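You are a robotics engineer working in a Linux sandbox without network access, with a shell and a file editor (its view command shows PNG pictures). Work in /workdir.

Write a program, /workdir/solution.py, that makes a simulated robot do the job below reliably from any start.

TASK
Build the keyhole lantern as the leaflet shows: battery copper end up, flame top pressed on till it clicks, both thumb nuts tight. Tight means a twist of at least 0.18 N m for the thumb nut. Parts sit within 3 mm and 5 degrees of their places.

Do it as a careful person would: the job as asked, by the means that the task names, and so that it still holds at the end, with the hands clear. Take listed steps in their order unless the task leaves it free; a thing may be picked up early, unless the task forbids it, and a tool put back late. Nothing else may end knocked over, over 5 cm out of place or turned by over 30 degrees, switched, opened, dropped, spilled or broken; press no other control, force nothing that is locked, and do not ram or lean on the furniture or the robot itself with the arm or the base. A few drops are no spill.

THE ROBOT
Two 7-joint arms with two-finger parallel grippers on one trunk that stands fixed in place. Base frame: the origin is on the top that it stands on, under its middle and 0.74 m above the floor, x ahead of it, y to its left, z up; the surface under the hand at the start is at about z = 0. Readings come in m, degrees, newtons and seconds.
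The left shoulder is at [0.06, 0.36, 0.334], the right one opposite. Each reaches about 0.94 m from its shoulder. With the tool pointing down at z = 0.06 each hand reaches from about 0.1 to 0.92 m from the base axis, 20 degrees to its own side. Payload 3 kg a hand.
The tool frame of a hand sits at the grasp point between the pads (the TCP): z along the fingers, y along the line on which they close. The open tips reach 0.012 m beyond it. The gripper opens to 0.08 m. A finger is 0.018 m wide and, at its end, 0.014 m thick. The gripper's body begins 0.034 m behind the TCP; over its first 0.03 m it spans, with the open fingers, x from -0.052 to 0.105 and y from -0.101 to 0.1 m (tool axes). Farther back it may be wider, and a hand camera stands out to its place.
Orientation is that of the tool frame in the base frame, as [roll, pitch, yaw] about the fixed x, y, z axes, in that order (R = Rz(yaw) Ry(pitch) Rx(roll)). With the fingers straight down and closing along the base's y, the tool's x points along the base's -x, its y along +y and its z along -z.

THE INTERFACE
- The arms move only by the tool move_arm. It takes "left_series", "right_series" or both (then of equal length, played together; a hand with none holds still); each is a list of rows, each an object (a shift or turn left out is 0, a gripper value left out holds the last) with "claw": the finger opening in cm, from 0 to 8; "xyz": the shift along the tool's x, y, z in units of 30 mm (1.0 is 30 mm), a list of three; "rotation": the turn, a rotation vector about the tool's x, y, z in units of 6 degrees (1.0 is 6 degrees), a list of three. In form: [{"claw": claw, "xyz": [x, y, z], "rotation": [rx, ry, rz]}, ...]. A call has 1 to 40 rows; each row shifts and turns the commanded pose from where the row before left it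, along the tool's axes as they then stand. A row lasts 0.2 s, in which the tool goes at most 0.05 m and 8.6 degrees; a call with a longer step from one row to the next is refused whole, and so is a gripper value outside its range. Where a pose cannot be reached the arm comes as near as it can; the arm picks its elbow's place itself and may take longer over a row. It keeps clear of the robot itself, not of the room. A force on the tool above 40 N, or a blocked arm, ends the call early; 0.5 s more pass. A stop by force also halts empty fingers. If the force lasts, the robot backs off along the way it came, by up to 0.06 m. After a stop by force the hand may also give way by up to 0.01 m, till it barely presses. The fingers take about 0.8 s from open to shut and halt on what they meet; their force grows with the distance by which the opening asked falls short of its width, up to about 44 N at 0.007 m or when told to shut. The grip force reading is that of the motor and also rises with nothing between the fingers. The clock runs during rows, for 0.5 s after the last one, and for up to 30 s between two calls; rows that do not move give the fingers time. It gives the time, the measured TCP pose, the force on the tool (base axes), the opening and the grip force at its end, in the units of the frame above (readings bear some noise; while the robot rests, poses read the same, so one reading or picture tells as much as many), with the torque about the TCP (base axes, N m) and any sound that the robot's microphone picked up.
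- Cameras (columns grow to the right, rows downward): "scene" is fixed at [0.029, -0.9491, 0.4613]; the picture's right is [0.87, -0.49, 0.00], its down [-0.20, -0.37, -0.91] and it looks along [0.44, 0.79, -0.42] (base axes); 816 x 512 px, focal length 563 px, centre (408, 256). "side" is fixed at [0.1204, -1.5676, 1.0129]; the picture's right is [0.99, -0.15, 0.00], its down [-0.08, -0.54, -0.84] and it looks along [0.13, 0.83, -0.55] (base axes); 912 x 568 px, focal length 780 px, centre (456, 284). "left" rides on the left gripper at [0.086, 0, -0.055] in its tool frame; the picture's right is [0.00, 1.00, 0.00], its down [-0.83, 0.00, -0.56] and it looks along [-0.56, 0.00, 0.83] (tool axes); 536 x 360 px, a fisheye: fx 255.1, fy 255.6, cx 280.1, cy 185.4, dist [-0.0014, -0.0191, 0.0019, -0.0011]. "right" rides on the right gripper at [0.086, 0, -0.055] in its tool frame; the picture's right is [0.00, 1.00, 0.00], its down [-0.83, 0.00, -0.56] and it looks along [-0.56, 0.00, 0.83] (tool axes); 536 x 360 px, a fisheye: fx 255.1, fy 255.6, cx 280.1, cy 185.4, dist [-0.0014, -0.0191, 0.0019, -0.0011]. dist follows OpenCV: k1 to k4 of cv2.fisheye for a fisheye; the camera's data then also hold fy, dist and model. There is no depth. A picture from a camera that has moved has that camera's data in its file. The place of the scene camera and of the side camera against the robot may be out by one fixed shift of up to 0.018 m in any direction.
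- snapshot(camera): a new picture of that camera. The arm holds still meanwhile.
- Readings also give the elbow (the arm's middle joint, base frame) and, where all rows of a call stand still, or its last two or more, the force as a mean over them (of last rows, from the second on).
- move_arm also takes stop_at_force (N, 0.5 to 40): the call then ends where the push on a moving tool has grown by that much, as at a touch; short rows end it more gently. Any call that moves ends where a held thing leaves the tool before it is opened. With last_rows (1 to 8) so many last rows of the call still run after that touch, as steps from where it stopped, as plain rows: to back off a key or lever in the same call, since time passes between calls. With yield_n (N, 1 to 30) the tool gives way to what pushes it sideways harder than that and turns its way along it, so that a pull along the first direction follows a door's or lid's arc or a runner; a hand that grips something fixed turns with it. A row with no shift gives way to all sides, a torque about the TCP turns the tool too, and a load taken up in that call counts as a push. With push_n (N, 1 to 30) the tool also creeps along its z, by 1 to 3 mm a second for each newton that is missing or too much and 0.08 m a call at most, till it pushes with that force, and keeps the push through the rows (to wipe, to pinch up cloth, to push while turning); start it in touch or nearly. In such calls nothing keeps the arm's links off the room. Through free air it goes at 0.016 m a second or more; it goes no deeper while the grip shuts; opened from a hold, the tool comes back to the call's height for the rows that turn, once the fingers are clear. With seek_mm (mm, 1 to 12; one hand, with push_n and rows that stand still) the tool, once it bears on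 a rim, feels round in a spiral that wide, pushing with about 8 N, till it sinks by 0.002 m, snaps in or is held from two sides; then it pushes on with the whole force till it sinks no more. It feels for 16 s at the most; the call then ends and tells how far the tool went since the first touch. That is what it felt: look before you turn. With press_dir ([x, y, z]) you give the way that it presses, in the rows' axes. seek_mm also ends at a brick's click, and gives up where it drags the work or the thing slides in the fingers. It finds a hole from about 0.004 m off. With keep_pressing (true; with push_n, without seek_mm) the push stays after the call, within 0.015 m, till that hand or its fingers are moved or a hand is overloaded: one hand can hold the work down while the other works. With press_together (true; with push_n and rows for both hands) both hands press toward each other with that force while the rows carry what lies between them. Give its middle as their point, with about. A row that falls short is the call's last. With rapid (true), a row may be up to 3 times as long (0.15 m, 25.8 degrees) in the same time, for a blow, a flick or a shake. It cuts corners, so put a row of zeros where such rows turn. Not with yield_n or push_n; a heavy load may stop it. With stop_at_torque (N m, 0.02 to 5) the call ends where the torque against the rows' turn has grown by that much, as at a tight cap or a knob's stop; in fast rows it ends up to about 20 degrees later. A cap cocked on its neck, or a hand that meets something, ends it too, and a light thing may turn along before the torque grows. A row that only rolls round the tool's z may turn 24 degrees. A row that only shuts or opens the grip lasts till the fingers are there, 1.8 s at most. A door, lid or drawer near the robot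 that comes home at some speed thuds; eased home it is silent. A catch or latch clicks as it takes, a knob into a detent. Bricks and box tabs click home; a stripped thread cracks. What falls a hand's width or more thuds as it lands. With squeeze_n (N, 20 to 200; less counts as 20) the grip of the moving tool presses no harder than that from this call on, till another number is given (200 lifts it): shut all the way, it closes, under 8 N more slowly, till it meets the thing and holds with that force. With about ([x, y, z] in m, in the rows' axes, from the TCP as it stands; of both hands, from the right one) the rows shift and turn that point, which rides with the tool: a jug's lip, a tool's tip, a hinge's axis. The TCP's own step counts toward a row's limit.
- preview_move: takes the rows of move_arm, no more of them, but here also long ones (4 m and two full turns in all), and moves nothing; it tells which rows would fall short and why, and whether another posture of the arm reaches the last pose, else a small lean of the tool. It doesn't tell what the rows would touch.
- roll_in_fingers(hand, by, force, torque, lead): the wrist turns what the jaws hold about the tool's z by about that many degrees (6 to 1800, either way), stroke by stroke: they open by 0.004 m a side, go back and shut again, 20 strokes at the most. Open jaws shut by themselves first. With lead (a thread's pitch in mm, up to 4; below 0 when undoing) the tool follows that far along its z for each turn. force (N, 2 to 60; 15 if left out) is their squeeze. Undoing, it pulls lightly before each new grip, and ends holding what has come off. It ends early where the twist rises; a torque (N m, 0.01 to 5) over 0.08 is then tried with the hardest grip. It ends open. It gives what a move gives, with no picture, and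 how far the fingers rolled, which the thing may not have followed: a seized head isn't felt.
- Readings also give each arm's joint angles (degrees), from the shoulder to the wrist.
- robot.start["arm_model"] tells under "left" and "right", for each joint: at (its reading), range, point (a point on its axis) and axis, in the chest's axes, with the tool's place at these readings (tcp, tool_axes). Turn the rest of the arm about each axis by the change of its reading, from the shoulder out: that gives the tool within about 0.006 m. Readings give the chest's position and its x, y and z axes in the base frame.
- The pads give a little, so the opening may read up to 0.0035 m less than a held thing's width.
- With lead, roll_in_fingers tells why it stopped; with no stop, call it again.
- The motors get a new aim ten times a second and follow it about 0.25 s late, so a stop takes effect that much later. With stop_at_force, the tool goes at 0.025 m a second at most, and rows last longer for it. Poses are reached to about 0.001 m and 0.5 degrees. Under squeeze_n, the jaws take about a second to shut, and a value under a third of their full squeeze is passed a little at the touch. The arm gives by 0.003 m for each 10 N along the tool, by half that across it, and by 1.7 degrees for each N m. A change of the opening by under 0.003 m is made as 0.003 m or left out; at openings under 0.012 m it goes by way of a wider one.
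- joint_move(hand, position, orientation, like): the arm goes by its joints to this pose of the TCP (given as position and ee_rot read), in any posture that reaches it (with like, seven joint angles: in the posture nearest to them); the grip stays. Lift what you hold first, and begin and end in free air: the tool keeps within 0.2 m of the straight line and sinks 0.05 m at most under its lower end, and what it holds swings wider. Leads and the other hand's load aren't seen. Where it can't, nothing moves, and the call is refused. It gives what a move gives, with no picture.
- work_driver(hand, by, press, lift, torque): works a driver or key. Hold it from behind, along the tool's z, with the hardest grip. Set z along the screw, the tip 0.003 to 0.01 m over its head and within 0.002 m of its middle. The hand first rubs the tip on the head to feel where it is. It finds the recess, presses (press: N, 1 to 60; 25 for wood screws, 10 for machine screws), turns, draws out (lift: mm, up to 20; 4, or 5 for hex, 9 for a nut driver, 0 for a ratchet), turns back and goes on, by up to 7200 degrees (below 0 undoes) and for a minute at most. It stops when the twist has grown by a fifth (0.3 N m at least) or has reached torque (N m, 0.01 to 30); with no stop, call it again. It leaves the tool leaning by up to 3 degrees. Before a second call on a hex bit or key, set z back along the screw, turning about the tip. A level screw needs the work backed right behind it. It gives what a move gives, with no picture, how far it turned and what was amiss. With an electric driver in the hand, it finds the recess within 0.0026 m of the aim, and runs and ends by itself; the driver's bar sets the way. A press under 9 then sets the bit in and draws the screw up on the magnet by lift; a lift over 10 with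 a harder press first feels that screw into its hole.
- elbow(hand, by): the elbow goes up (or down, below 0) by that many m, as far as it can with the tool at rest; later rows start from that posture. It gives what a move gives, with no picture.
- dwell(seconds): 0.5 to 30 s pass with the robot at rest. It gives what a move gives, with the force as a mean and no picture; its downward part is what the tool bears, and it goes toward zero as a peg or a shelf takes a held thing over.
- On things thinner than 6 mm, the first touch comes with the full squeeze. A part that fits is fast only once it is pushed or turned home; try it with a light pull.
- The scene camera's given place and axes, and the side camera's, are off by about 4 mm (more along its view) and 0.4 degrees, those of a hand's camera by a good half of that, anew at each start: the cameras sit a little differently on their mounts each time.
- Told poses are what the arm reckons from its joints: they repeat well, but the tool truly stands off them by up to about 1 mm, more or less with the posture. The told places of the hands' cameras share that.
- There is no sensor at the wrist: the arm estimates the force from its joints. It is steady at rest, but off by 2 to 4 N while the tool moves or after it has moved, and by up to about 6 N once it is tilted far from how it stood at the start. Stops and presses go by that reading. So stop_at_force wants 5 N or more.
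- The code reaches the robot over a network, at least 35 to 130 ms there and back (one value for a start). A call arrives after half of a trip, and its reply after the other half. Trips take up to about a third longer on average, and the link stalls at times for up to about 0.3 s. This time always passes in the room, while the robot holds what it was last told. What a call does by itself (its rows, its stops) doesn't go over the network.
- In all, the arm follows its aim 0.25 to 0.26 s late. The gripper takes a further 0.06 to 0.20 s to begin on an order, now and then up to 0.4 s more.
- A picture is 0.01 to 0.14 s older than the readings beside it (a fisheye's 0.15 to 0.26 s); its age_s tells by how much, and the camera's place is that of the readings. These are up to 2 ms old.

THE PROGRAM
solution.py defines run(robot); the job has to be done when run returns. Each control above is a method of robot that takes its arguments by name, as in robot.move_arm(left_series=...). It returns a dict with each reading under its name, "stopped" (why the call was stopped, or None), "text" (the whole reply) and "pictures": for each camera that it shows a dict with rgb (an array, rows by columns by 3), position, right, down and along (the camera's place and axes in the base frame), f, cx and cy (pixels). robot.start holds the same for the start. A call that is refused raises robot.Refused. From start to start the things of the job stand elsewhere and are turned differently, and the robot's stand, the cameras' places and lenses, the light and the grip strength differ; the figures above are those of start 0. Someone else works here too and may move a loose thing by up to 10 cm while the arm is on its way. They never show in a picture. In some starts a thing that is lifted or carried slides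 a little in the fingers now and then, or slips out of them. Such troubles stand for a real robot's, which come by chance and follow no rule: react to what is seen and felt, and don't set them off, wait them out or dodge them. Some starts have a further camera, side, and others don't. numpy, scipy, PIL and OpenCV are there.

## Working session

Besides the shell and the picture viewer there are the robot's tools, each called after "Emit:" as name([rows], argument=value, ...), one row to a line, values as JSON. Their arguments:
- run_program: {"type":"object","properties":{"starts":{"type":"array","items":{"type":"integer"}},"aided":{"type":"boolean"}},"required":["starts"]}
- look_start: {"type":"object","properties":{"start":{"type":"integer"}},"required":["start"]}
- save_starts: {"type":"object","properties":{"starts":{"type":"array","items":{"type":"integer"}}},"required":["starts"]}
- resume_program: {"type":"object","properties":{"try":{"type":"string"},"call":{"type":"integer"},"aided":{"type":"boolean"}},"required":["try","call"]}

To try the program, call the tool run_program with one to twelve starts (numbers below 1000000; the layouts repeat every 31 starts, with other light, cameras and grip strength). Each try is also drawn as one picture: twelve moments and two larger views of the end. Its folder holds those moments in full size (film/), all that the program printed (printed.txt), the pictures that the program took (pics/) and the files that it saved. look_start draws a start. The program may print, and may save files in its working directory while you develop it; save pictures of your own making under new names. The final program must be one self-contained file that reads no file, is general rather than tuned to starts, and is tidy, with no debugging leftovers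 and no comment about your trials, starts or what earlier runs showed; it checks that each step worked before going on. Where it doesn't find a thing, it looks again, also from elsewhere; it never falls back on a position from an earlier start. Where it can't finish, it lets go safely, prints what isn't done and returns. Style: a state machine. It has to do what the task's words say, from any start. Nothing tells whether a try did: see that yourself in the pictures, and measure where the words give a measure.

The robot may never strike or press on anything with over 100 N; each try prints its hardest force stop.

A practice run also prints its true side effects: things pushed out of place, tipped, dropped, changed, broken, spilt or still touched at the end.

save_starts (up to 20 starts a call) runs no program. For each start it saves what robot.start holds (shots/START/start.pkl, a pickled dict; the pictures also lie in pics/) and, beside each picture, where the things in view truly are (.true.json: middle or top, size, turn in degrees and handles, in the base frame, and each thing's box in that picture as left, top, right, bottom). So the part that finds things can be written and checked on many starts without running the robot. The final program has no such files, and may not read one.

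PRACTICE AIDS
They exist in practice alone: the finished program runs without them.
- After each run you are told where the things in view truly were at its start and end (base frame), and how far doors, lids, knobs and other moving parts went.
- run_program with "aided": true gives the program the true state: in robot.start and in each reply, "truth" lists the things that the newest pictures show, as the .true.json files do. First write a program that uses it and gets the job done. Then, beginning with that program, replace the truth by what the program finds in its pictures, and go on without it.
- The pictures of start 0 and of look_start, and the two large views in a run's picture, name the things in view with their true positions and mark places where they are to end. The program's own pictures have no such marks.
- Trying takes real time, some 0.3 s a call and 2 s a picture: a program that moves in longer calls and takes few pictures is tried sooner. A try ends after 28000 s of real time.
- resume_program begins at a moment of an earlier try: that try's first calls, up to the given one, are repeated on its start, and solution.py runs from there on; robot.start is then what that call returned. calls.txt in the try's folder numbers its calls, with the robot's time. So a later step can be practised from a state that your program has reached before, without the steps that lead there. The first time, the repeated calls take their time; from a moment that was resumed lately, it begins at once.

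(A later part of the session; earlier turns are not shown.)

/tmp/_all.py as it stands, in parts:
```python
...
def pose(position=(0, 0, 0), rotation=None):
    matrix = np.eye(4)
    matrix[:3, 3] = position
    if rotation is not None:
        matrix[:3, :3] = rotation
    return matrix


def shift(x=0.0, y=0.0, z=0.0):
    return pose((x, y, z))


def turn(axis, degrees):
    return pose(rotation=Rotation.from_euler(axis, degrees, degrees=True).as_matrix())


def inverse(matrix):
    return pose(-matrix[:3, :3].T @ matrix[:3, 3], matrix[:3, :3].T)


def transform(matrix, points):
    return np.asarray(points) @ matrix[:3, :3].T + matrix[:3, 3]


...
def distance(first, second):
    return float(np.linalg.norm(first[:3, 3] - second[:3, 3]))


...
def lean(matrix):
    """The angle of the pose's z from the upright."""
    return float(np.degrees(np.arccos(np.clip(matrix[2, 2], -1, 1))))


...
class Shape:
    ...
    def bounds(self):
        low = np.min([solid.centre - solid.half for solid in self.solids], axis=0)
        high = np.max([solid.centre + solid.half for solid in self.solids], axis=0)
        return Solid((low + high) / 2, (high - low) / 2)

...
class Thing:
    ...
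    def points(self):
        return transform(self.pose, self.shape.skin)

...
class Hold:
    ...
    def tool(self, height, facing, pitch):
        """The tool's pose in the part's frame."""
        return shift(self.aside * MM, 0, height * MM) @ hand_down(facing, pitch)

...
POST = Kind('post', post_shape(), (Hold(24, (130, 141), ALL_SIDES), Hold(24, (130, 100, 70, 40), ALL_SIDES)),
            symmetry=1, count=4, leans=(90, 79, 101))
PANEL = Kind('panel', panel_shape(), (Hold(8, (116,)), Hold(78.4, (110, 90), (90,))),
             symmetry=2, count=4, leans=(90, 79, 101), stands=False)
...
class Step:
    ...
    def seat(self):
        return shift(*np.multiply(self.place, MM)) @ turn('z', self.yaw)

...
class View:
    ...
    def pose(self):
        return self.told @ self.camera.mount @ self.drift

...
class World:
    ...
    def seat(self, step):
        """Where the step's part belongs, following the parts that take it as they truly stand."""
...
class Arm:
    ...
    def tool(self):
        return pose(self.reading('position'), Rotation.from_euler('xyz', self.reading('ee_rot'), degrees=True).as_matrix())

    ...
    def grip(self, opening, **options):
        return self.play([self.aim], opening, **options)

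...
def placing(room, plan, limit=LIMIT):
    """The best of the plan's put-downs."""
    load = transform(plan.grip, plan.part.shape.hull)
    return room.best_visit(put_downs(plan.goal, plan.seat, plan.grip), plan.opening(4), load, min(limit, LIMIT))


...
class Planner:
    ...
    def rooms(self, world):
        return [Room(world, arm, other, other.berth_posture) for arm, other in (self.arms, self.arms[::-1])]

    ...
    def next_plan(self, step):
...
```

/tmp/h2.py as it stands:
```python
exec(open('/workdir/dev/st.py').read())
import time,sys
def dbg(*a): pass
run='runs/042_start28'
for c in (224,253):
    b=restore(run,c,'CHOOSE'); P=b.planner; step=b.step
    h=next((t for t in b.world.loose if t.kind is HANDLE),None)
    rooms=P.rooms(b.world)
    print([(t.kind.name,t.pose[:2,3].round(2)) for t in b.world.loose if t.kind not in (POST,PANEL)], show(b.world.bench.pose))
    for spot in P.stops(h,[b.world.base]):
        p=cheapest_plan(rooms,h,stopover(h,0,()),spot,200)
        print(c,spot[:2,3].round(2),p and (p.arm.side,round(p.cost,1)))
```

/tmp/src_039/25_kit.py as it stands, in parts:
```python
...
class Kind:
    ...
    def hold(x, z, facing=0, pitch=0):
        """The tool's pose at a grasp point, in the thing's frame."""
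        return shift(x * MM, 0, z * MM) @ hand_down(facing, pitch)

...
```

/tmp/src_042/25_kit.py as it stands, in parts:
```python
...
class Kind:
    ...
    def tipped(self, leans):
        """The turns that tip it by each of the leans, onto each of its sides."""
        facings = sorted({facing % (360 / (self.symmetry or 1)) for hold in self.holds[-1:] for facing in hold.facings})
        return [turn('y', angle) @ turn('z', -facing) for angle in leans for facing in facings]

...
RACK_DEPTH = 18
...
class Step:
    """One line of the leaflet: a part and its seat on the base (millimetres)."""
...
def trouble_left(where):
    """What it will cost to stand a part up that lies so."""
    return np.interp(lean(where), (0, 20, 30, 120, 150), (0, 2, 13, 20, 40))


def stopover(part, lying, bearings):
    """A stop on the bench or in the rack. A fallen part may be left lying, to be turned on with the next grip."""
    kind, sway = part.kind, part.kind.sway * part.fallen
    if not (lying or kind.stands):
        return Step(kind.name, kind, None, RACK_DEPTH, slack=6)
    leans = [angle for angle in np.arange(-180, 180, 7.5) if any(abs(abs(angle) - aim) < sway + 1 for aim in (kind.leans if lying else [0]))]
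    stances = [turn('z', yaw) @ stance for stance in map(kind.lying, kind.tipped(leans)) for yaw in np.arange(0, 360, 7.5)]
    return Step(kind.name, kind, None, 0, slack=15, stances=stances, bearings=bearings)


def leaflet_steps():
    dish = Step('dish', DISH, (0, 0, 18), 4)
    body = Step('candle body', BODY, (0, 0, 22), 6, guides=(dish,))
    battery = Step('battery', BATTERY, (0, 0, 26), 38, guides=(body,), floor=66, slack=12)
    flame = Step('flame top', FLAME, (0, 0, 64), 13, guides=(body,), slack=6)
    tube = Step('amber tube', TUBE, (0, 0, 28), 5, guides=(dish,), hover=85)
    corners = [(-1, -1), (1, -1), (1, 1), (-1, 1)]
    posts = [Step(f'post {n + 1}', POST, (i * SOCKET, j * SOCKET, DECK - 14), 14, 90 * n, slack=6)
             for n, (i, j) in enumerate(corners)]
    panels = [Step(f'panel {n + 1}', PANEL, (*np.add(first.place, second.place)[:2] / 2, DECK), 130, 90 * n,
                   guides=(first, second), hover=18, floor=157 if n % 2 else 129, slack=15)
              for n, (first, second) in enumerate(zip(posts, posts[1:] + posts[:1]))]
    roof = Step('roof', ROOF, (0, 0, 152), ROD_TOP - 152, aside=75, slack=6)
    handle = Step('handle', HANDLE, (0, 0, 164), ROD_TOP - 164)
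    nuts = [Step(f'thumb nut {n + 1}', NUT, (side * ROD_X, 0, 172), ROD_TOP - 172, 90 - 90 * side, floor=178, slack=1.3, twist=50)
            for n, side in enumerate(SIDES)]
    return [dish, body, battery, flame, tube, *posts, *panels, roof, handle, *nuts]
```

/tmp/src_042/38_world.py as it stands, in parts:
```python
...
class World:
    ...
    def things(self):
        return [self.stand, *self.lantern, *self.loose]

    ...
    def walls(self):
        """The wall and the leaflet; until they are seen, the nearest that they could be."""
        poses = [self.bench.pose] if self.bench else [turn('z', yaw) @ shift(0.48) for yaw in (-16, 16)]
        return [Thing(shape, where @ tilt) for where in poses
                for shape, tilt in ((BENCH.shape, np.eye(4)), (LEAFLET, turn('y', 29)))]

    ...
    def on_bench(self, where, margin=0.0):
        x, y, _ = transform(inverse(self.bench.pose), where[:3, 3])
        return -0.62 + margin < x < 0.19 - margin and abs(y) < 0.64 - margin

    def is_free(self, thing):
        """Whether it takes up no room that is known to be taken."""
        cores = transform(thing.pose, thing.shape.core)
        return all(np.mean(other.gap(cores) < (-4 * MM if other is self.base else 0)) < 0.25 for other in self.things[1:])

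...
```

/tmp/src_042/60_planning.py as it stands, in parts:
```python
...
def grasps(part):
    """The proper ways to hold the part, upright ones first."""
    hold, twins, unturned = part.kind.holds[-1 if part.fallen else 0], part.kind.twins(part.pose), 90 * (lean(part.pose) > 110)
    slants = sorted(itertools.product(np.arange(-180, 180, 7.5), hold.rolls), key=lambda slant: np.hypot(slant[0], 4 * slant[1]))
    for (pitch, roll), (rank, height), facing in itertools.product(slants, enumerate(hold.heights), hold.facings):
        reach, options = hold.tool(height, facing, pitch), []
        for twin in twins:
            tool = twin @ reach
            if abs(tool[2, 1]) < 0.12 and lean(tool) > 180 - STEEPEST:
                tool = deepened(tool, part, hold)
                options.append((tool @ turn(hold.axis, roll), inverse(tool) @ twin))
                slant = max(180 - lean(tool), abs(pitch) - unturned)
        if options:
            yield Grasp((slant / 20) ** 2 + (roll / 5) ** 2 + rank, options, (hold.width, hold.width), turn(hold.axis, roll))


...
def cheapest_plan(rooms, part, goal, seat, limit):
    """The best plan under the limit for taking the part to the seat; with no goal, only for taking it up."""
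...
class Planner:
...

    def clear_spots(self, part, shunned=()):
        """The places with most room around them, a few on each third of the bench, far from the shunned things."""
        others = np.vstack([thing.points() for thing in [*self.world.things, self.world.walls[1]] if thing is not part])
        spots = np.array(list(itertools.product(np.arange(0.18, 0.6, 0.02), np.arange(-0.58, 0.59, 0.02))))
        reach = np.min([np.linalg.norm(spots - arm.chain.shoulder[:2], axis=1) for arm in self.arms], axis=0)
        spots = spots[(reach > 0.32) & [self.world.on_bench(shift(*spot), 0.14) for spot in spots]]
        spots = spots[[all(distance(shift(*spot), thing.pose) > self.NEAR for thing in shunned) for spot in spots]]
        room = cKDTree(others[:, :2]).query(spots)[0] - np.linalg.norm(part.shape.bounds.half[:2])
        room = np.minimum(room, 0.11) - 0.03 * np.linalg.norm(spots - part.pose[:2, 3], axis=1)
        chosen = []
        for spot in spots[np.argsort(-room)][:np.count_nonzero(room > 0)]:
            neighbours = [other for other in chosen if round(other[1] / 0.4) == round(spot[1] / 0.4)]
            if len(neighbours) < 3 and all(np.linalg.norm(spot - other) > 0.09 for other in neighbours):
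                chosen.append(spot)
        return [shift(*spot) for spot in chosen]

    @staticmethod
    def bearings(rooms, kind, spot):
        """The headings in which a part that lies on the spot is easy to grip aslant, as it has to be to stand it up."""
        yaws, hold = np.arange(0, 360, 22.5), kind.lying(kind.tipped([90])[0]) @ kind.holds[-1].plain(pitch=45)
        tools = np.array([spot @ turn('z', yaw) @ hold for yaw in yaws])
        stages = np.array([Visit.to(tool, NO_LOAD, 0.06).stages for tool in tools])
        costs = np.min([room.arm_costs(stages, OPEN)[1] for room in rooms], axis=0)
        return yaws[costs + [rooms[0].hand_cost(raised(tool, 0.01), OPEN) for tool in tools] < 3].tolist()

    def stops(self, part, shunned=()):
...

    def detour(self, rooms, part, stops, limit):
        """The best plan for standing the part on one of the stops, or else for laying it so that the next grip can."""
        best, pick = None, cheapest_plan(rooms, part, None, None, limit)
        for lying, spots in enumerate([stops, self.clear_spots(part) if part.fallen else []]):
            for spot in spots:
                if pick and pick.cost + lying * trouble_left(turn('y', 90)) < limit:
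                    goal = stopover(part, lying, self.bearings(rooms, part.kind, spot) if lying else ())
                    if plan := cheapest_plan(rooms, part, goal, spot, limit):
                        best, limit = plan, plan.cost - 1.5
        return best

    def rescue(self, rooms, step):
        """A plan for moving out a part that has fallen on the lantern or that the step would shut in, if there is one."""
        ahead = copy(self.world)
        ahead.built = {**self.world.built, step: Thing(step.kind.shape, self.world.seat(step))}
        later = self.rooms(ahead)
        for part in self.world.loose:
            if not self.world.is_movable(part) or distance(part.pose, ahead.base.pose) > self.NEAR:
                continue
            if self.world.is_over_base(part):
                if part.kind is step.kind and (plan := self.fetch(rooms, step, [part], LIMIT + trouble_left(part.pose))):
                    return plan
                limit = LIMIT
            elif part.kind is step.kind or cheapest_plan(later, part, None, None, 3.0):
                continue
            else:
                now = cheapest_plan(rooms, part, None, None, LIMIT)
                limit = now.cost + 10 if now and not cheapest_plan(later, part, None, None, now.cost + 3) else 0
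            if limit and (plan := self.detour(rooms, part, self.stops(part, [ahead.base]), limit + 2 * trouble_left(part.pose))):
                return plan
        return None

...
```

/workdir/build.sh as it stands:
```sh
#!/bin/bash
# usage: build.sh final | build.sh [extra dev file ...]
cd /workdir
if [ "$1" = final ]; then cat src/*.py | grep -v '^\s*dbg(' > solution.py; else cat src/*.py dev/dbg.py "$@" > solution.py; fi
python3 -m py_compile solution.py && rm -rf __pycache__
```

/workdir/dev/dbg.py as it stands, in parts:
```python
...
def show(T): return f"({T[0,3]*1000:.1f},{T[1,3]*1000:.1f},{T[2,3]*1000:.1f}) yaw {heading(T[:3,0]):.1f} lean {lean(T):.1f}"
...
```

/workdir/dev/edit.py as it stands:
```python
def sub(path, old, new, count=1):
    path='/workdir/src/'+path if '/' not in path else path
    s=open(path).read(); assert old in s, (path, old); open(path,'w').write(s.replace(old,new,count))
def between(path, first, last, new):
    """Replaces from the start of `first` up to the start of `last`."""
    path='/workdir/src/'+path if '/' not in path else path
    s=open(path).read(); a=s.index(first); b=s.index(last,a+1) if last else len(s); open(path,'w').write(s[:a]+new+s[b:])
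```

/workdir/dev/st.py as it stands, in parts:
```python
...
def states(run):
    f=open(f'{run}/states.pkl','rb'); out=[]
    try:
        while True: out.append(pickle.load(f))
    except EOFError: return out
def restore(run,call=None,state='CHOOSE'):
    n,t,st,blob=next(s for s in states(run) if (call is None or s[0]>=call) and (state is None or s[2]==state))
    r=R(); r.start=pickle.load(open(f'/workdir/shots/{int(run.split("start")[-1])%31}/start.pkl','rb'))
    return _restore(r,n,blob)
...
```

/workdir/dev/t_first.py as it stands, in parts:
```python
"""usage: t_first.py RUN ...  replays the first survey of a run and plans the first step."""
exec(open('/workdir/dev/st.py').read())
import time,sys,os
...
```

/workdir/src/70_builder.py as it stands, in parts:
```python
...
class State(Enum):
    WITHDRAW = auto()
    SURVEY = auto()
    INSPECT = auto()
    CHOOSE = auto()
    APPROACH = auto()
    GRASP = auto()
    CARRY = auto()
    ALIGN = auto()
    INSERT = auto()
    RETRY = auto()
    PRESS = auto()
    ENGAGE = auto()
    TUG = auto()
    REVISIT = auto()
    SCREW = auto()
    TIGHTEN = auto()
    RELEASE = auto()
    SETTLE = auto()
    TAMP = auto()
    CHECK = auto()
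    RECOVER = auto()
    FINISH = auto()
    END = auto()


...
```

```bash
cd /workdir && cat dev/t_plan.py dev/world.py; sed -n 95,284p src/10_geometry.py; grep -n "on_bench" src/*.py
```

```text
import sys; sys.path.insert(0,'dev')
from world import *
import lib, pickle
class R: pass
def truth_world(s):
    W=World(); T=truth_things(s)
    posts=[t for t in T if t.kind is POST]; panels=[t for t in T if t.kind is PANEL]
    W.loose=T
    return W
def load(s):
    fn=f'/tmp/world{s}.pkl'
    if not os.path.exists(fn):
        V,cl,cr=survey_views(glob.glob(f'runs/00[78]_start{s}')[-1]); W=World(); W.take_stock(V, None)
        pickle.dump((W.bench.pose,W.base.pose,[(t.kind.name,t.pose) for t in W.loose]),open(fn,'wb'))
    b,ba,L=pickle.load(open(fn,'rb')); K={k.name:k for k in (RACK,*LOOSE_KINDS)}
    W=World(); W.bench=Thing(BENCH.shape,b,BENCH); W.base=Thing(BASE.shape,ba,BASE); W.loose=[Thing(K[n].shape,p,K[n]) for n,p in L]
    r=R(); r.start=pickle.load(open(f'shots/{s}/start.pkl','rb')); link=Link(r)
    return W,[Arm(link,'left'),Arm(link,'right')]
if __name__=='__main__':
  lib.VERBOSE[0]=False
  for s in map(int,sys.argv[1:]):
    W,arms=load(s); out=[]; t0=time.time()
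    for step in leaflet_steps():
        for _ in range(5):
            p=Planner(W,arms).next_plan(step)
            if p is None: out.append(f'{step.name}: NONE'); part=[t for t in W.loose if t.kind is step.kind][0]; break
            part=p.part
            out.append(f"{part.kind.name[:8]}{'*' if p.goal is not step else ''} {p.arm.side[0]}{180-lean(p.pick.tool):.0f} {p.pick.cost:.1f}/{p.cost:.1f}")
            if p.goal is step: break
            part.pose=p.seat; out[-1]+=str(p.seat[:2,3].round(2))
        part.pose=W.seat(step); W.loose.remove(part); W.built[step]=part
    print(s,round(time.time()-t0),' | '.join(out))
from lib import *
KINDS=dict(dish=DISH,body=BODY,battery=BATTERY,flame=FLAME,tube=TUBE,post=POST,panel=PANEL,roof=ROOF,handle=HANDLE,nut=NUT)
def truth_things(s):
    out=[]
    for t in true_things(s%31):
        k=[KINDS[k] for k in KINDS if k in t['name']][0]
        out.append(Thing(k.shape,shift(t['centre'][0],t['centre'][1],t['foot_top_z'][0])@turn('z',t['yaw']),k))
    return out
def survey_views(d,n=10):
    cl,cr=Camera(),Camera()
    V=[load_view(f,cl if 'left' in f else cr) for f in sorted(glob.glob(f'{d}/pics/*t.png'),key=lambda f:int(f.split('/')[-1].split('_')[0])) if '/000_' not in f][:n]
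    for c in (cl,cr): c.balance([v for v in V if v.camera is c])
    return V,cl,cr
def hand_down(yaw, pitch=0.0):
    """Fingers down, camera facing the heading yaw; pitch swings the fingers that way."""
    return turn('z', yaw) @ turn('y', 180.0 - pitch)


# ---------------------------------------------------------------- solids

@dataclass
class Solid:
    """A box, or a cylinder about z with a bore of some radius, set square in the frame of its shape."""
    centre: np.ndarray
    half: np.ndarray
    round: bool = False
    bore: float = 0.0
    colour: str = None

    def gap(self, points):
        """Signed distance of the points from the solid."""
        x, y, z = np.abs(points - self.centre).T
        if self.round:
            radius = np.hypot(x, y)
            beyond = [np.maximum(radius - self.half[0], self.bore - radius if self.bore else -np.inf), z - self.half[2]]
        else:
            beyond = [x - self.half[0], y - self.half[1], z - self.half[2]]
        return np.sqrt(sum(np.maximum(way, 0) ** 2 for way in beyond)) + np.minimum(reduce(np.maximum, beyond), 0)

    def blocks(self, eye, points, grown):
        """Which of the points the solid hides from the eye."""
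        origin, rays, half = eye - self.centre, points - eye, self.half + grown
        rays = np.where(np.abs(rays) < 1e-9, 1e-9, rays)
        middles, spans = (-origin / rays).T, np.abs(half / rays).T
        enter, leave = reduce(np.maximum, middles - spans), reduce(np.minimum, middles + spans)
        if self.round:
            square = (rays[:, :2] ** 2).sum(axis=1)
            middle = -(rays[:, :2] @ origin[:2]) / square
            chord = middle ** 2 - (origin[:2] @ origin[:2] - half[0] ** 2) / square
            reach = np.sqrt(np.maximum(chord, 0))
            enter, leave = np.maximum(enter, middle - reach), np.minimum(leave, middle + reach)
        enter, leave = np.maximum(enter, 0), np.minimum(leave, 1)
        if self.bore:
            widest = np.max([np.hypot(*(origin + rays * share[:, None])[:, :2].T) for share in (enter, leave)], axis=0)
            return (enter < leave) & (widest > self.bore - grown)
        return enter < leave

    def skin(self, spacing, inset=0.0):
        """Points spread over the solid's faces, keeping the inset from their borders."""
        def row(half):
            half = max(half - inset, 0.0)
            return np.linspace(-half, half, int(np.ceil(2 * half / spacing)) + 1)

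        def ring(radius, heights):
            angles = np.linspace(0, 2 * np.pi, 4 + int(2 * np.pi * radius / spacing), endpoint=False)
            return [(radius * np.cos(angle), radius * np.sin(angle), z) for angle in angles for z in heights]

        if self.round:
            radius, height = self.half[1:]
            points = [point for wall in {radius, self.bore or radius} for point in ring(wall, row(height))]
            for across in row((radius - self.bore) / 2):
                points += ring((radius + self.bore) / 2 + across, (-height, height))
        else:
            points = [point for face in range(3) for point in itertools.product(
                *((-half, half) if axis == face else row(half) for axis, half in enumerate(self.half)))]
        return np.unique(np.round(points, 6), axis=0) + self.centre


def box(x, y, z, colour=None):
    """A box from three extents in millimetres: a pair of limits, or a width about zero."""
    limits = np.array([v if np.ndim(v) else (-v / 2, v / 2) for v in (x, y, z)], float) * MM
    return Solid(limits.mean(axis=1), np.abs(limits[:, 1] - limits[:, 0]) / 2, colour=colour)


def drum(diameter, z, colour=None, x=0.0, y=0.0, bore=0.0):
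    """An upright cylinder, in millimetres."""
    return Solid(np.array([x, y, sum(z) / 2]) * MM,
                 np.array([diameter, diameter, abs(z[1] - z[0])]) * MM / 2, True, bore * MM / 2, colour)


def line(start, end, count):
    """Points between start and end, each with the line's direction."""
    points = start + np.outer((np.arange(count) + 1) / (count + 1), end - start)
    return np.hstack([points, np.tile(unit(end - start), (count, 1))])


class Shape:
    """A rigid thing: solids that take up room, and edges that show in a picture (millimetres)."""

    def __init__(self, *solids):
        self.solids = list(solids)
        self.edges = np.zeros((0, 6))
        self.barrels = []

    def path(self, corners, closed=False):
        corners = np.array(corners, float) * MM
        ends = np.roll(corners, -1, axis=0) if closed else corners[1:]
        for start, end in zip(corners, ends):
            length = np.linalg.norm(end - start)
            self.edges = np.vstack([self.edges, line(start, end, int(np.ceil(length / (2.5 * MM + length / 60))))])
        return self

    def rectangle(self, width, depth, z, x=0.0, y=0.0):
        return self.path([(x + i * width / 2, y + j * depth / 2, z)
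                          for i, j in ((1, 1), (-1, 1), (-1, -1), (1, -1))], closed=True)

    def circle(self, diameter, z, x=0.0, y=0.0):
        angles = np.linspace(0, 2 * np.pi, 12 + int(diameter * 0.77), endpoint=False)
        radial = np.stack([np.cos(angles), np.sin(angles), 0 * angles], axis=1)
        points = (np.array([x, y, z]) + radial * diameter / 2) * MM
        self.edges = np.vstack([self.edges, np.hstack([points, np.cross(UP, radial)])])
        return self

    def barrel(self, diameter, z, x=0.0, y=0.0):
        """A round wall, or with two diameters a cone, whose outline depends on where it is seen from."""
        self.barrels.append((np.ones(2) * diameter * MM / 2, np.multiply(z, MM), np.array([x, y, 0]) * MM))
        return self

    def outline(self, eye):
        """Edge points with their tangents, as seen from the eye."""
        parts = [self.edges]
        for radii, heights, centre in self.barrels:
            towards = (eye - centre)[:2]
            radius_at_eye = radii[0] + (radii[1] - radii[0]) * (eye[2] - heights[0]) / (heights[1] - heights[0])
            apart = np.arccos(np.clip(radius_at_eye / np.linalg.norm(towards), -1, 1))
            count = 2 + int((heights[1] - heights[0]) / (3.8 * MM))
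            for angle in np.arctan2(towards[1], towards[0]) + np.array([-apart, apart]):
                low, high = centre + np.outer(radii, [np.cos(angle), np.sin(angle), 0]) + np.outer(heights, UP)
                parts.append(line(low, high, count))
        return np.vstack(parts)

    def gap(self, points):
        return np.min([solid.gap(points) for solid in self.solids], axis=0)

    @cached_property
    def bounds(self):
        low = np.min([solid.centre - solid.half for solid in self.solids], axis=0)
        high = np.max([solid.centre + solid.half for solid in self.solids], axis=0)
        return Solid((low + high) / 2, (high - low) / 2)

    @cached_property
    def crown(self):
        """The height of its top in the middle."""
        heights = np.arange(0, 0.2, 0.1 * MM)
        return heights[self.gap(np.outer(heights, UP)) <= 0].max(initial=0.0)

    @cached_property
    def skin(self):
        return np.vstack([solid.skin(max(4 * MM, solid.half.max() / 16)) for solid in self.solids])

    @cached_property
    def hull(self):
        """Fewer points on the skin, enough to keep clear of large things."""
        return np.vstack([solid.skin(60 * MM) for solid in self.solids])

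    @cached_property
    def core(self):
        """Points a little way under the skin."""
        return np.vstack([replace(solid, half=np.maximum(solid.half - 1.5 * MM, 0), bore=solid.bore and solid.bore + 1.5 * MM)
                          .skin(self.bounds.half.max() / 4) for solid in self.solids])

    @cached_property
    def paint(self):
        """Points on the outside whose colour is known, and the name of each one's colour."""
        spacing = max(3 * MM, np.ptp(self.skin, axis=0).max() / 16)
        patches = [(solid.skin(spacing, 2.5 * MM), solid.colour) for solid in self.solids if solid.colour]
        return (np.vstack([np.zeros((0, 3)), *(points for points, _ in patches)]),
                np.array([name for points, name in patches for _ in points]))


@dataclass(eq=False)
class Thing:
    shape: Shape
    pose: np.ndarray
    kind: 'Kind' = None

    @property
    def fallen(self):
        return lean(self.pose) > 20

    def hides(self, eye, points, grown):
        local = inverse(self.pose)
        eye, points = transform(local, eye), transform(local, points)
        hidden = self.shape.bounds.blocks(eye, points, grown)
        if hidden.any():
            hidden[hidden] = np.any([solid.blocks(eye, points[hidden], grown) for solid in self.shape.solids], axis=0)
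        return hidden

    def points(self):
        return transform(self.pose, self.shape.skin)

    def gap(self, points):
        return self.shape.gap(transform(inverse(self.pose), points))
src/38_world.py:65:    def on_bench(self, where, margin=0.0):
src/38_world.py:97:            return borne and self.on_bench(where) and self.is_free(replace(model, pose=where))
src/60_planning.py:285:        spots = spots[(reach > 0.32) & [self.world.on_bench(shift(*spot), 0.14) for spot in spots]]
```

```bash
cd /workdir && python3 - <<'E'
exec(open('dev/edit.py').read())
between('38_world.py', "    def on_bench(", "    def is_free(", '''    def inset(self, where):
        """How far the pose is inside the bench's edges."""
        x, y, _ = transform(inverse(self.bench.pose), where[:3, 3])
        return min(x + 0.62, 0.19 - x, 0.64 - abs(y))

''')
sub('38_world.py', "self.on_bench(where) and", "self.inset(where) > 0 and")
between('60_planning.py', "    def clear_spots(", "    @staticmethod\n    def bearings", '''    def clutter(self, part):
        """All that is on the bench but the part, as seen from above."""
        return cKDTree(np.vstack([thing.points()[:, :2] for thing in [*self.world.things, self.world.walls[1]] if thing is not part]))

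    def clear_spots(self, part, shunned=()):
        """The places with most room around them, a few on each third of the bench, far from the shunned things."""
        spots = np.array([spot for spot in itertools.product(np.arange(0.18, 0.6, 0.02), np.arange(-0.58, 0.59, 0.02))
                          if all(distance(shift(*spot), thing.pose) > self.NEAR for thing in shunned)]).reshape(-1, 2)
        reach = np.min([np.linalg.norm(spots - arm.chain.shoulder[:2], axis=1) for arm in self.arms], axis=0)
        inset = np.array([self.world.inset(shift(*spot)) for spot in spots])
        room, half = self.clutter(part).query(spots)[0], part.shape.bounds.half[:2]
        comfort = np.minimum(room - np.linalg.norm(half), 0.11) - 0.03 * np.linalg.norm(spots - part.pose[:2, 3], axis=1)
        comfort -= 0.12 * ((reach < 0.32) | (inset < 0.14))
        chosen = []
        for index in sorted(np.flatnonzero((room > half.min() + 0.02) & (reach > 0.28) & (inset > 0.08)), key=lambda index: -comfort[index]):
            spot = spots[index]
            neighbours = [other for other in chosen if round(other[1] / 0.4) == round(spot[1] / 0.4)]
            if len(neighbours) < 2 + (comfort[index] > 0) and all(np.linalg.norm(spot - other) > 0.09 for other in neighbours):
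                chosen.append(spot)
        return [shift(*spot) for spot in chosen]

''')
between('60_planning.py', "    def detour(", "    def rescue(", '''    def stopover(self, rooms, part, spot, lying):
        """A stop on the bench or in the rack. A fallen part may be left lying, to be turned on with the next grip."""
        kind, sway = part.kind, part.kind.sway * part.fallen
        if not (lying or kind.stands):
            return Step(kind.name, kind, None, RACK_DEPTH, slack=6)
        aims, clutter = kind.leans if lying else [0], self.clutter(part)
        leans = [angle for angle in np.arange(-180, 180, 7.5) if any(abs(abs(angle) - aim) < sway + 1 for aim in aims)]
        stances = [turn('z', yaw) @ stance for stance in map(kind.lying, kind.tipped(leans)) for yaw in np.arange(0, 360, 7.5)]
        stances = [stance for stance in stances
                   if clutter.query(transform(spot @ stance, part.shape.hull)[:, :2], distance_upper_bound=0.03)[0].min() > 0.025]
        bearings = self.bearings(rooms, kind, spot) if lying else ()
        return Step(kind.name, kind, None, 0, slack=15, stances=stances, bearings=bearings) if stances else None

    def detour(self, rooms, part, stops, limit):
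        """The best plan for standing the part on one of the stops, or else for laying it so that the next grip can."""
        best, pick = None, cheapest_plan(rooms, part, None, None, limit)
        for lying, spots in enumerate([stops, self.clear_spots(part) if part.fallen else []]):
            for spot in spots:
                hopeful = pick and pick.cost + lying * trouble_left(turn('y', 90)) < limit
                if hopeful and (goal := self.stopover(rooms, part, spot, lying)):
                    if plan := cheapest_plan(rooms, part, goal, spot, limit):
                        best, limit = plan, plan.cost - 1.5
        return best

''')
between('25_kit.py', "def stopover(", "def leaflet_steps", "")
sub('60_planning.py', "options, (hold.width, hold.width), turn(hold.axis, roll))", "options, (hold.width, hold.width + abs(roll) / 7), turn(hold.axis, roll))")
E
python3 - <<'E'
exec(open('/workdir/dev/edit.py').read())
sub('/tmp/h2.py','stopover(h,0,())','P.stopover(rooms,h,spot,0)')
E
python3 /tmp/h2.py; cat dev/dbg.py; ls runs | grep -E "^03[67]" | tr '\n' ' '
```

```text
[('rack', array([0.37, 0.43])), ('roof', array([ 0.49, -0.22])), ('tray', array([0.21, 0.39])), ('handle', array([0.41, 0.17])), ('amber tube', array([ 0.28, -0.02])), ('block', array([ 0.24, -0.17])), ('thumb nut', array([0.09, 0.08])), ('thumb nut', array([ 0.35, -0.04]))] (492.4,170.5,0.2) yaw 4.0 lean 0.1
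224 [0.52 0.48] ('right', np.float64(3.4))
224 [ 0.34 -0.16] ('left', np.float64(3.5))
224 [0.5  0.58] ('left', np.float64(3.6))
224 [ 0.44 -0.06] ('right', np.float64(3.4))
224 [ 0.36 -0.24] ('left', np.float64(3.6))
224 [ 0.34 -0.4 ] ('right', np.float64(3.9))
[('rack', array([0.37, 0.43])), ('roof', array([ 0.49, -0.22])), ('tray', array([0.21, 0.39])), ('handle', array([0.41, 0.17])), ('block', array([ 0.24, -0.17])), ('thumb nut', array([0.09, 0.08])), ('thumb nut', array([ 0.35, -0.04]))] (492.4,170.5,0.2) yaw 4.0 lean 0.1
253 [0.52 0.48] ('left', np.float64(16.0))
253 [ 0.34 -0.16] ('right', np.float64(16.1))
253 [0.5  0.58] ('left', np.float64(16.2))
253 [ 0.44 -0.06] ('left', np.float64(16.0))
253 [ 0.36 -0.24] ('right', np.float64(16.1))
253 [ 0.34 -0.4 ] ('right', np.float64(16.0))


import time as _time
_LOG = {'file': None, 'link': None, 'calls': 0, 't0': _time.time()}
def show(T): return f"({T[0,3]*1000:.1f},{T[1,3]*1000:.1f},{T[2,3]*1000:.1f}) yaw {heading(T[:3,0]):.1f} lean {lean(T):.1f}"
def tw(T): t = twist_between(np.eye(4), T); return np.round(np.r_[t[:3] * 1000, np.degrees(t[3:])], 2)
np.set_printoptions(suppress=True, linewidth=200)
def dbg(*a):
    if _LOG['file'] is None: _LOG['file'] = open('log.txt', 'w')
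    print(f"[{_LOG['calls']} {_LOG['link'].readings['time_s'] if _LOG['link'] else 0:.0f}s]", *a, file=_LOG['file'], flush=True)
_call = Link.call
def _counted(self, control, **kw):
    _LOG['link'] = self
    reply = _call(self, control, **kw); _LOG['calls'] += 1
    if control == 'preview_move' and 'fall short' in reply['text']: dbg('   preview:', reply['text'][:250])
    if reply.get('stopped'): dbg('   stopped:', reply['stopped'][:110])
    extra = [l for l in reply['text'].split('\n') if control != 'snapshot' and not l.startswith(('time_s', 'left_', 'right_', 'chest', 'stop', 'left joints', 'right joints', 'every row'))]
    if extra and control != 'preview_move': dbg('   said:', control, ' | '.join(extra)[:400])
    if reply.get('truth'): _LOG['truth'] = reply['truth']
    return reply
Link.call = _counted

def truth_of(part):
    T = _LOG.get('truth')
    if not T: return ''
    T = T['things'] if isinstance(T, dict) and 'things' in T else T
    try:
        c = transform(part.pose, part.shape.bounds.centre)
        ts = [t for t in T if part.kind.name.split()[-1] in t['name']]
        t = min(ts, key=lambda t: np.linalg.norm(np.array(t['centre']) - c))
        return f"TRUE-est {np.round((np.array(t['centre']) - c) * 1000, 1)} yaw {t['yaw'] - heading(part.pose[:3, 0]):.1f} tilt {t['tilt']} z {t['foot_top_z']}"
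    except Exception as e:
        return f'(no truth {type(e).__name__})'
def probe(b):
    if not _LOG.get('truth'): return ''
    view = b.plan.arm.look()
    return truth_of(Thing(b.plan.part.shape, view.tool @ b.plan.grip, b.plan.part.kind))

import pickle as _pickle
_DUMP = {'records': [], 'pending': None, 'builder': None}
_init = Builder.__init__
def _remember(self, robot):
    _init(self, robot); _DUMP['builder'] = self
Builder.__init__ = _remember
_look = Arm.look
def _looked(self):
    _flush()
    view = _look(self)
    _DUMP['pending'] = dict(call=_LOG['calls'], side=self.side, tool=view.tool, opening=self.opening, told=view.told, joints=self.joints, truth=_LOG.get('truth'), state=_LOG.get('state'), view=view)
    return view
Arm.look = _looked
def _flush():
    rec, b = _DUMP['pending'], _DUMP['builder']
    if rec is None: return
    _DUMP['pending'] = None
    view = rec.pop('view')
    rec.update(mount=view.camera.mount, drift=view.drift, tint=view.camera.bench_tint, things=[(id(t), t.kind.name, t.pose.copy()) for t in [b.world.bench, *b.world.things[1:]] if t])
    if b.plan: rec.update(part=(id(b.plan.part), b.plan.part.kind.name, b.plan.part.pose.copy()), grip=b.plan.grip, goal=b.plan.goal.name)
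    _DUMP['records'].append(rec)
    _pickle.dump(_DUMP['records'], open('looks.pkl', 'wb'))
_call2 = Link.call
def _flushed(self, control, **kw):
    _flush()
    return _call2(self, control, **kw)
Link.call = _flushed
_dbg = dbg
def dbg(*a):
    if a and isinstance(a[0], str) and a[0] in State.__members__: _LOG['state'] = a[0]
    _dbg(*a)
    if a and isinstance(a[0], str) and a[0] in State.__members__: _checkpoint(a[0])

import io as _io, zlib as _zlib
def _named(b):
    names = {('class', k): v for k, v in globals().items() if isinstance(v, type) and k in 'Thing Camera Chain Arm World Planner Plan Visit Step Shape Solid Link'.split()}
    for kind in (BENCH, BASE, RACK, *LOOSE_KINDS): names['kind', kind.name] = kind; names['shape', kind.name] = kind.shape
    for step in b.steps: names['step', step.name] = step
    names['link',] = b.link; names['stand',] = b.world.stand; names['steps',] = b.steps
    for arm in b.arms: names['chain', arm.side] = arm.chain
    return names
def _checkpoint(state):
    b = _DUMP['builder']; ids = {id(v): k for k, v in _named(b).items()}
    class P(_pickle.Pickler):
        def persistent_id(self, o): return ('none',) if isinstance(o, View) else ('class', o.__name__) if isinstance(o, type) and o is globals().get(o.__name__) and o.__module__ == Thing.__module__ else ids.get(id(o))
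    f = _io.BytesIO(); P(f).dump(b.__dict__)
    with open('states.pkl', 'ab') as out: _pickle.dump((_LOG['calls'], b.link.readings['time_s'], state, _zlib.compress(f.getvalue())), out)
def _restore(robot, calls, blob):
    b = Builder(robot); names = _named(b)
    class U(_pickle.Unpickler):
        def persistent_load(self, k): return globals()[k[1]] if k[0] == 'class' else names.get(k)
    fresh = dict(b.__dict__)
    b.__dict__.update(U(_io.BytesIO(_zlib.decompress(blob))).load())
    for old, new in zip([*fresh['arms'], fresh['world'], fresh['planner']], [*b.arms, b.world, b.planner]): new.__dict__ = {**old.__dict__, **new.__dict__}
    b.views = []; _LOG['calls'] = calls; _LOG['link'] = b.link
    return b
036_start0 036_start1 036_start11 036_start12 036_start17 036_start5 036_start6 036_start9 037_start1 037_start10 037_start12 037_start13 037_start14 037_start15 037_start16 037_start17 037_start2 037_start4 037_start6 037_start8 
```

```bash
cd /workdir && python3 - <<'E'
exec(open('/workdir/dev/edit.py').read())
sub('/tmp/h2.py',"p and (p.arm.side,round(p.cost,1)))","p and (p.arm.side,round(p.cost,1), p.goal and len(p.goal.stances)))")
E
python3 /tmp/h2.py | grep -v rack; cat src/40_arms.py
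```

```text
224 [0.52 0.48] ('right', np.float64(3.4), None)
224 [ 0.34 -0.16] ('left', np.float64(3.5), 10)
224 [0.5  0.58] ('left', np.float64(3.6), 28)
224 [ 0.44 -0.06] ('right', np.float64(3.4), None)
224 [ 0.36 -0.24] ('left', np.float64(3.6), 8)
224 [ 0.34 -0.4 ] ('right', np.float64(3.9), 48)
253 [0.52 0.48] ('left', np.float64(16.0), None)
253 [ 0.34 -0.16] ('right', np.float64(16.1), 10)
253 [0.5  0.58] ('left', np.float64(16.2), 28)
253 [ 0.44 -0.06] ('left', np.float64(16.0), None)
253 [ 0.36 -0.24] ('right', np.float64(16.1), 8)
253 [ 0.34 -0.4 ] ('right', np.float64(16.0), 48)


# ---------------------------------------------------------------- the arms

class Trouble(Exception):
    """A step did not work out; the message says how."""


class Refusal(Trouble):
    """The robot would not make a move, and has not stirred."""


class Chain:
    """The kinematics of one arm, for many postures at once (joint angles in degrees)."""

    def __init__(self, model, chest):
        self.rest = np.array(model['at'], float)
        self.limits = np.array(model['range'], float)
        self.points = transform(chest, model['point'])
        self.axes = unit(np.array(model['axis'], float)) @ chest[:3, :3].T
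        self.tool = chest @ pose(model['tcp'], Rotation.from_matrix(np.array(model['tool_axes']).T).as_matrix())
        self.screws = np.zeros((7, 1, 4, 4))
        self.screws[:, 0, :3, :3] = np.cross(np.eye(3), self.axes[:, None])
        self.screws[:, 0, :3, 3] = np.cross(self.points, self.axes)
        self.shoulder = self.points[0]
        shoulder, _, upper, elbow, _, wrist, _ = self.points
        fore = self.axes[4] * np.sign(self.axes[4] @ (wrist - elbow))
        inward = -np.sign(shoulder[1]) * self.axes[5]
        knuckle = self.tool[:3, 3] - 0.207 * self.tool[:3, 2]
        balls = ([(1, shoulder + s * self.axes[1], 0.06) for s in (-0.065, 0, 0.065)]
                 + [(2, shoulder + s * (upper - shoulder), 0.06) for s in (0.25, 0.5, 0.75, 0.95)]
                 + [(3, elbow + s * self.axes[3], 0.06) for s in (-0.055, 0.055)]
                 + [(5, wrist - back * fore + out * inward, radius) for back, out, radius in (
                     (0.36, 0, 0.06), (0.3, 0, 0.06), (0.24, 0.01, 0.06), (0.18, 0.05, 0.05), (0.12, 0.075, 0.042),
                     (0.06, 0.085, 0.042), (0, 0.08, 0.055), (0, 0.04, 0.055))]
                 + [(6, wrist, 0.054), (6, (wrist + knuckle) / 2, 0.052), (6, knuckle, 0.05)]
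                 + [(7, transform(self.tool, place), 0.055) for place in (
                     (0, 0, -0.01), (0, -0.065, -0.09), (0, 0.065, -0.09), (0.07, 0, -0.075))])
        self.ball_links, self.ball_centres, self.ball_radii = (np.array(column) for column in zip(*balls))

    def links(self, joints):
        """How each link has moved from the rest posture; the first is the fixed foot."""
        angles = np.radians(np.atleast_2d(joints) - self.rest).T[..., None, None]
        steps = np.eye(4) + np.sin(angles) * self.screws + (1 - np.cos(angles)) * (self.screws @ self.screws)
        return np.stack(list(itertools.accumulate(steps, np.matmul, initial=0 * steps[0] + np.eye(4))), axis=1)

    def tools(self, joints):
        return self.links(joints)[:, 7] @ self.tool

    def balls(self, joints):
        links = self.links(joints)[:, self.ball_links]
        return np.einsum('nbij,bj->nbi', links[..., :3, :3], self.ball_centres) + links[..., :3, 3]

    def slack(self, joints):
        """Degrees left to the nearest joint limit; the elbow's count threefold, as it works close to its end."""
        room = np.minimum(joints - self.limits[:, 0], self.limits[:, 1] - joints)
        return (room * [1, 1, 1, 3, 1, 1, 1]).min(axis=-1)

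    def solve(self, targets, seeds, rounds=18, settle=0.0):
        """Postures near the seeds that reach the targets, and whether each does; settle eases the wrist and elbow."""
        joints = np.array(np.broadcast_to(seeds, (len(targets), 7)), float)
        low, high = self.limits.T
        for left in reversed(range(rounds)):
            links = self.links(joints)
            tools = links[:, 7] @ self.tool
            miss = np.hstack([(targets[:, :3, 3] - tools[:, :3, 3]) * 4, Rotation.from_matrix(
                targets[:, :3, :3] @ tools[:, :3, :3].transpose(0, 2, 1)).as_rotvec()])
            axes = (links[:, :7, :3, :3] @ self.axes[..., None])[..., 0]
            points = (links[:, :7, :3, :3] @ self.points[..., None])[..., 0] + links[:, :7, :3, 3]
            jacobian = np.concatenate([np.cross(axes, tools[:, None, :3, 3] - points) * 4, axes], axis=2)
            wish = np.radians(np.maximum(low + 12 - joints, 0) - np.maximum(joints - high + 12, 0)) * 0.6
            wish -= settle * np.radians(joints) * [0, 0, 1, 0, 1, 0, 0]
            wish *= left > 2
            rest = miss - np.einsum('nk,nki->ni', wish, jacobian)
            gram = jacobian.transpose(0, 2, 1) @ jacobian + 0.002 * np.eye(6)
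            step = wish + (jacobian @ np.linalg.solve(gram, rest[..., None]))[..., 0]
            step /= np.maximum(1, np.abs(step).max(axis=1, keepdims=True) / 0.4)
            joints = np.clip(joints + np.degrees(step), low, high)
        return joints, np.linalg.norm(miss, axis=1) < 0.006

    def postures(self, targets):
        """The easiest posture for each target, elbow up and facing it, and whether it reaches."""
        seeds = np.tile([0.0, 0.0, 0.0, 125.0, 0.0, 55.0, 0.0], (len(targets), 1))
        wrists = targets[:, :3, 3] - 0.2 * targets[:, :3, 2] - self.shoulder
        seeds[:, 0] = np.degrees(np.arctan2(wrists[:, 1], wrists[:, 0])) * np.sign(self.axes[0, 2])
        links = self.links(seeds)[:, 7]
        left = targets[:, :3, :3] @ (links @ self.tool)[:, :3, :3].transpose(0, 2, 1)
        quaternions = Rotation.from_matrix(left).as_quat()
        roll = 2 * np.arctan2((quaternions[:, :3] * (links[:, :3, :3] @ self.axes[6])).sum(axis=1), quaternions[:, 3])
        middle = self.limits[6].mean()
        seeds[:, 6] = np.clip(middle + wrap(np.degrees(roll) - middle), *self.limits[6])
        return self.solve(targets, seeds, settle=0.3)


def glide(start, end, step=0.03, swing=7.0):
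    """Poses on the straight way from start to end, no farther apart than the step and the swing."""
    spin = rotation_vector(inverse(start) @ end)
    count = int(np.ceil(max(distance(start, end) / step, np.degrees(np.linalg.norm(spin)) / swing, 1)))
    return [shift(*share * (end - start)[:3, 3]) @ nudged(start, np.concatenate([np.zeros(3), share * spin]))
            for share in np.arange(1, count + 1) / count]


class Link:
    """The line to the robot, and its latest readings."""

    def __init__(self, robot):
        self.robot = robot
        self.readings = robot.start
        self.sounds = ''

    def call(self, control, **arguments):
        try:
            reply = getattr(self.robot, control)(**arguments)
        except self.robot.Refused as refusal:
            raise Refusal(f'{control} was refused: {refusal}') from None
        self.readings = {**self.readings, **reply}
        self.sounds += str(reply.get('heard') or '')
        return reply


class Arm:
    """One arm with its hand and camera. Its aim is the pose last commanded, which the rows build on."""

    def __init__(self, link, side):
        self.link, self.side = link, side
        start = link.readings
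        chest = pose(start['chest position'], np.array(start['chest axes'], float).T)
        self.chain = Chain(start['arm_model'][side], chest)
        self.camera = Camera()
        self.aim = self.tool
        self.outward = np.sign(self.chain.shoulder[1])
        self.berth = shift(0.15, 0.78 * self.outward, 0.38) @ hand_down(30 * self.outward)
        self.berth_posture = self.chain.postures(self.berth[None])[0][0]
        self.barred = []
        self.lens_places = []

    def is_barred(self, tool):
        """Whether the pose is much like one that the arm has failed to get to."""
        return any(distance(tool, other) < 0.02 and angle_between(tool, other) < 14 for other in self.barred)

    def reading(self, name):
        return np.array(self.link.readings[f'{self.side}_{name}'], float)

    @property
    def tool(self):
        return pose(self.reading('position'), Rotation.from_euler('xyz', self.reading('ee_rot'), degrees=True).as_matrix())

    @property
    def joints(self):
        return self.reading('joint angles')

    @property
    def opening(self):
        return float(self.reading('width'))

    def rows(self, poses):
        twists = [twist_between(before, after) for before, after in zip([self.aim, *poses], poses)]
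        return [{'xyz': (twist[:3] / 0.03).tolist(), 'rotation': (np.degrees(twist[3:]) / 6).tolist()} for twist in twists]

    def play(self, poses, opening=None, **options):
        """Runs through the poses and returns the last reply; a stop ends the run."""
        for first in range(0, len(poses), 40):
            batch = poses[first:first + 40]
            rows = self.rows(batch)
            if opening is not None:
                rows[0]['claw'] = min(opening, OPEN) * 100
            reply = self.link.call('move_arm', **{f'{self.side}_series': rows}, **options)
            self.aim = batch[-1]
            if reply['stopped'] or distance(self.aim, self.tool) > 4 * MM or angle_between(self.aim, self.tool) > 2:
                self.aim = self.tool
                break
        return reply

    def way(self, targets):
        return [between for pair in zip([self.aim, *targets], targets) for between in glide(*pair)]

    def move(self, *targets, **options):
        """Goes straight from pose to pose, and must not be stopped."""
        if stopped := self.play(self.way(targets), **options)['stopped']:
            raise Trouble(stopped)

    def feel(self, target, force=10, pace=5 * MM):
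        """Feels its way straight to the target, and tells whether it met something."""
        reply = self.play(glide(self.aim, target, pace), stop_at_force=force)
        if 'leant' in reply['text']:
            self.barred.append(target)
            raise Trouble(f'the {self.side} arm touched something')
        return bool(reply['stopped'])

    def can_play(self, targets):
        """Whether the robot says that it can go straight from pose to pose."""
        poses = self.way(targets)
        sparse = poses[::-1][::int(np.ceil(len(poses) / 40))][::-1]
        return 'fall short' not in self.link.call('preview_move', **{f'{self.side}_series': self.rows(sparse)})['text']

    def swing(self, target, like):
        """Goes to the pose by the joints, in the posture nearest to the given one."""
        reply = self.link.call('joint_move', hand=self.side, position=target[:3, 3].tolist(), like=like.tolist(),
                               orientation=Rotation.from_matrix(target[:3, :3]).as_euler('xyz', degrees=True).tolist())
        self.aim = target if distance(target, self.tool) < 4 * MM else self.tool
        if reply['stopped']:
            raise Trouble(reply['stopped'])

    def grip(self, opening, **options):
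        return self.play([self.aim], opening, **options)

    def roll(self, degrees, opening, **options):
        """Sets the fingers, and then turns the hand about them."""
        angles = np.linspace(0, degrees, 2 + int(abs(degrees) / 21))
        if stopped := self.play([self.aim @ turn('z', angle) for angle in angles], opening, **options)['stopped']:
            raise Trouble(stopped)

    def wrench(self, degrees, force, torque, pitch):
        """Turns what lies between the fingers, and tells whether it stood fast against the torque."""
        reply = self.link.call('roll_in_fingers', hand=self.side, by=degrees, force=force, torque=torque, lead=pitch)
        self.aim = self.tool
        return 'torque asked' in (reply['stopped'] or '')

    def look(self):
        self.link.call('dwell', seconds=0.5)
        picture = self.link.call('snapshot', camera=self.side)['pictures'][self.side]
        self.lens_places.append(inverse(self.tool) @ told_pose(picture))
        return View(picture, self.camera, told_pose(picture) @ inverse(mean_pose(self.lens_places)), self.opening)
```

```bash
cd /workdir && cat > dev/t_chain.py <<'E'
"""usage: t_chain.py SEED LAYOUT...  plans the whole job offline; SEED>0 moves every bench part by up to 10 cm first."""
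exec(open('/workdir/dev/st.py').read())
import time,sys,glob
def dbg(*a): pass
def first(n):
    for run in sorted(glob.glob(f'/workdir/runs/0*_start{n}'),reverse=True):
        try:
            S=states(run)
            if S[0][2]=='WITHDRAW' and any(s[2]=='CHOOSE' for s in S): return restore(run,None,'CHOOSE')
        except Exception as e: pass
seed=int(sys.argv[1])
for n in map(int,sys.argv[2:]):
    b=first(n)
    if b is None: print(n,'no run'); continue
    W=b.world; out=[]; t0=time.time(); rng=np.random.default_rng(seed*100+n)
    for step in b.steps:
        if seed and step.kind not in (POST,PANEL):
            t=next(t for t in W.loose if t.kind is step.kind); tree=b.planner.clutter(t)
            for _ in range(30):
                a=rng.uniform(0,6.28); new=shift(*rng.uniform(0.04,0.1)*np.array([np.cos(a),np.sin(a)]))@t.pose
                if W.inset(new)>0.08 and tree.query(transform(new,t.shape.skin)[:,:2])[0].min()>0.02: t.pose=new; break
        for k in range(7):
            p=b.planner.next_plan(step)
            if p is None or k==6:
                part=[t for t in W.loose if t.kind is step.kind][0]; out.append(f'{step.name}: NONE {show(part.pose)}'); break
            part=p.part
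            if p.goal is not step or p.cost>12: out.append(f"{part.kind.name[:8]}{'*' if p.goal is not step else ''} {p.arm.side[0]} {p.pick.cost:.0f}/{p.cost:.0f}")
            if p.goal is step: break
            pl=placing(b.planner.rooms(W)[b.arms.index(p.arm)],p); part.pose=pl.tool@p.grip
        part.pose=W.seat(step); W.loose.remove(part); W.built[step]=part
    print(n,round(time.time()-t0),' | '.join(out),flush=True)
E
(timeout 570 python3 dev/t_chain.py 0 28 $(seq 0 14) > /tmp/a.txt 2>&1 &  timeout 570 python3 dev/t_chain.py 0 $(seq 15 27) 29 30 > /tmp/b.txt 2>&1; wait); cat /tmp/a.txt /tmp/b.txt
```

```text
28 227 dish* l 8/18 | candle b* r 1/10 | handle* l 2/4 | thumb nu* r 2/11
0 177 battery* l 2/4 | dish* r 12/56 | dish* r 1/41 | dish* r 2/36 | dish* r 1/13 | handle* l 2/3 | thumb nu* r 2/2
1 153 candle b* r 1/12 | handle* r 3/7 | thumb nu* l 2/12 | thumb nu* l 7/18
15 137 battery* l 4/14 | amber tu* r 1/13 | handle* r 1/2
16 169 dish* l 6/40 | dish* l 1/37 | dish* l 1/12 | handle* r 1/2
17 133 battery* r 4/18 | handle* r 2/4 | thumb nu* r 4/15
18 113 dish* r 1/9 | flame to* r 2/16 | handle* r 1/3
```

```bash
cd /workdir && python3 - <<'E'
exec(open('dev/edit.py').read())
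sub('/workdir/dev/t_chain.py',"    for step in b.steps:\n","    for t in W.loose:\n        if lean(t.pose)>150: t.pose=shift(*t.pose[:2,3])\n    for step in b.steps:\n")
E
bash build.sh && cp -r src /tmp/src_043; (nohup nice -n 19 python3 dev/t_chain.py 1 $(seq 0 30) > /tmp/chain1.txt 2>&1 &)
```

```text
(no output)
```

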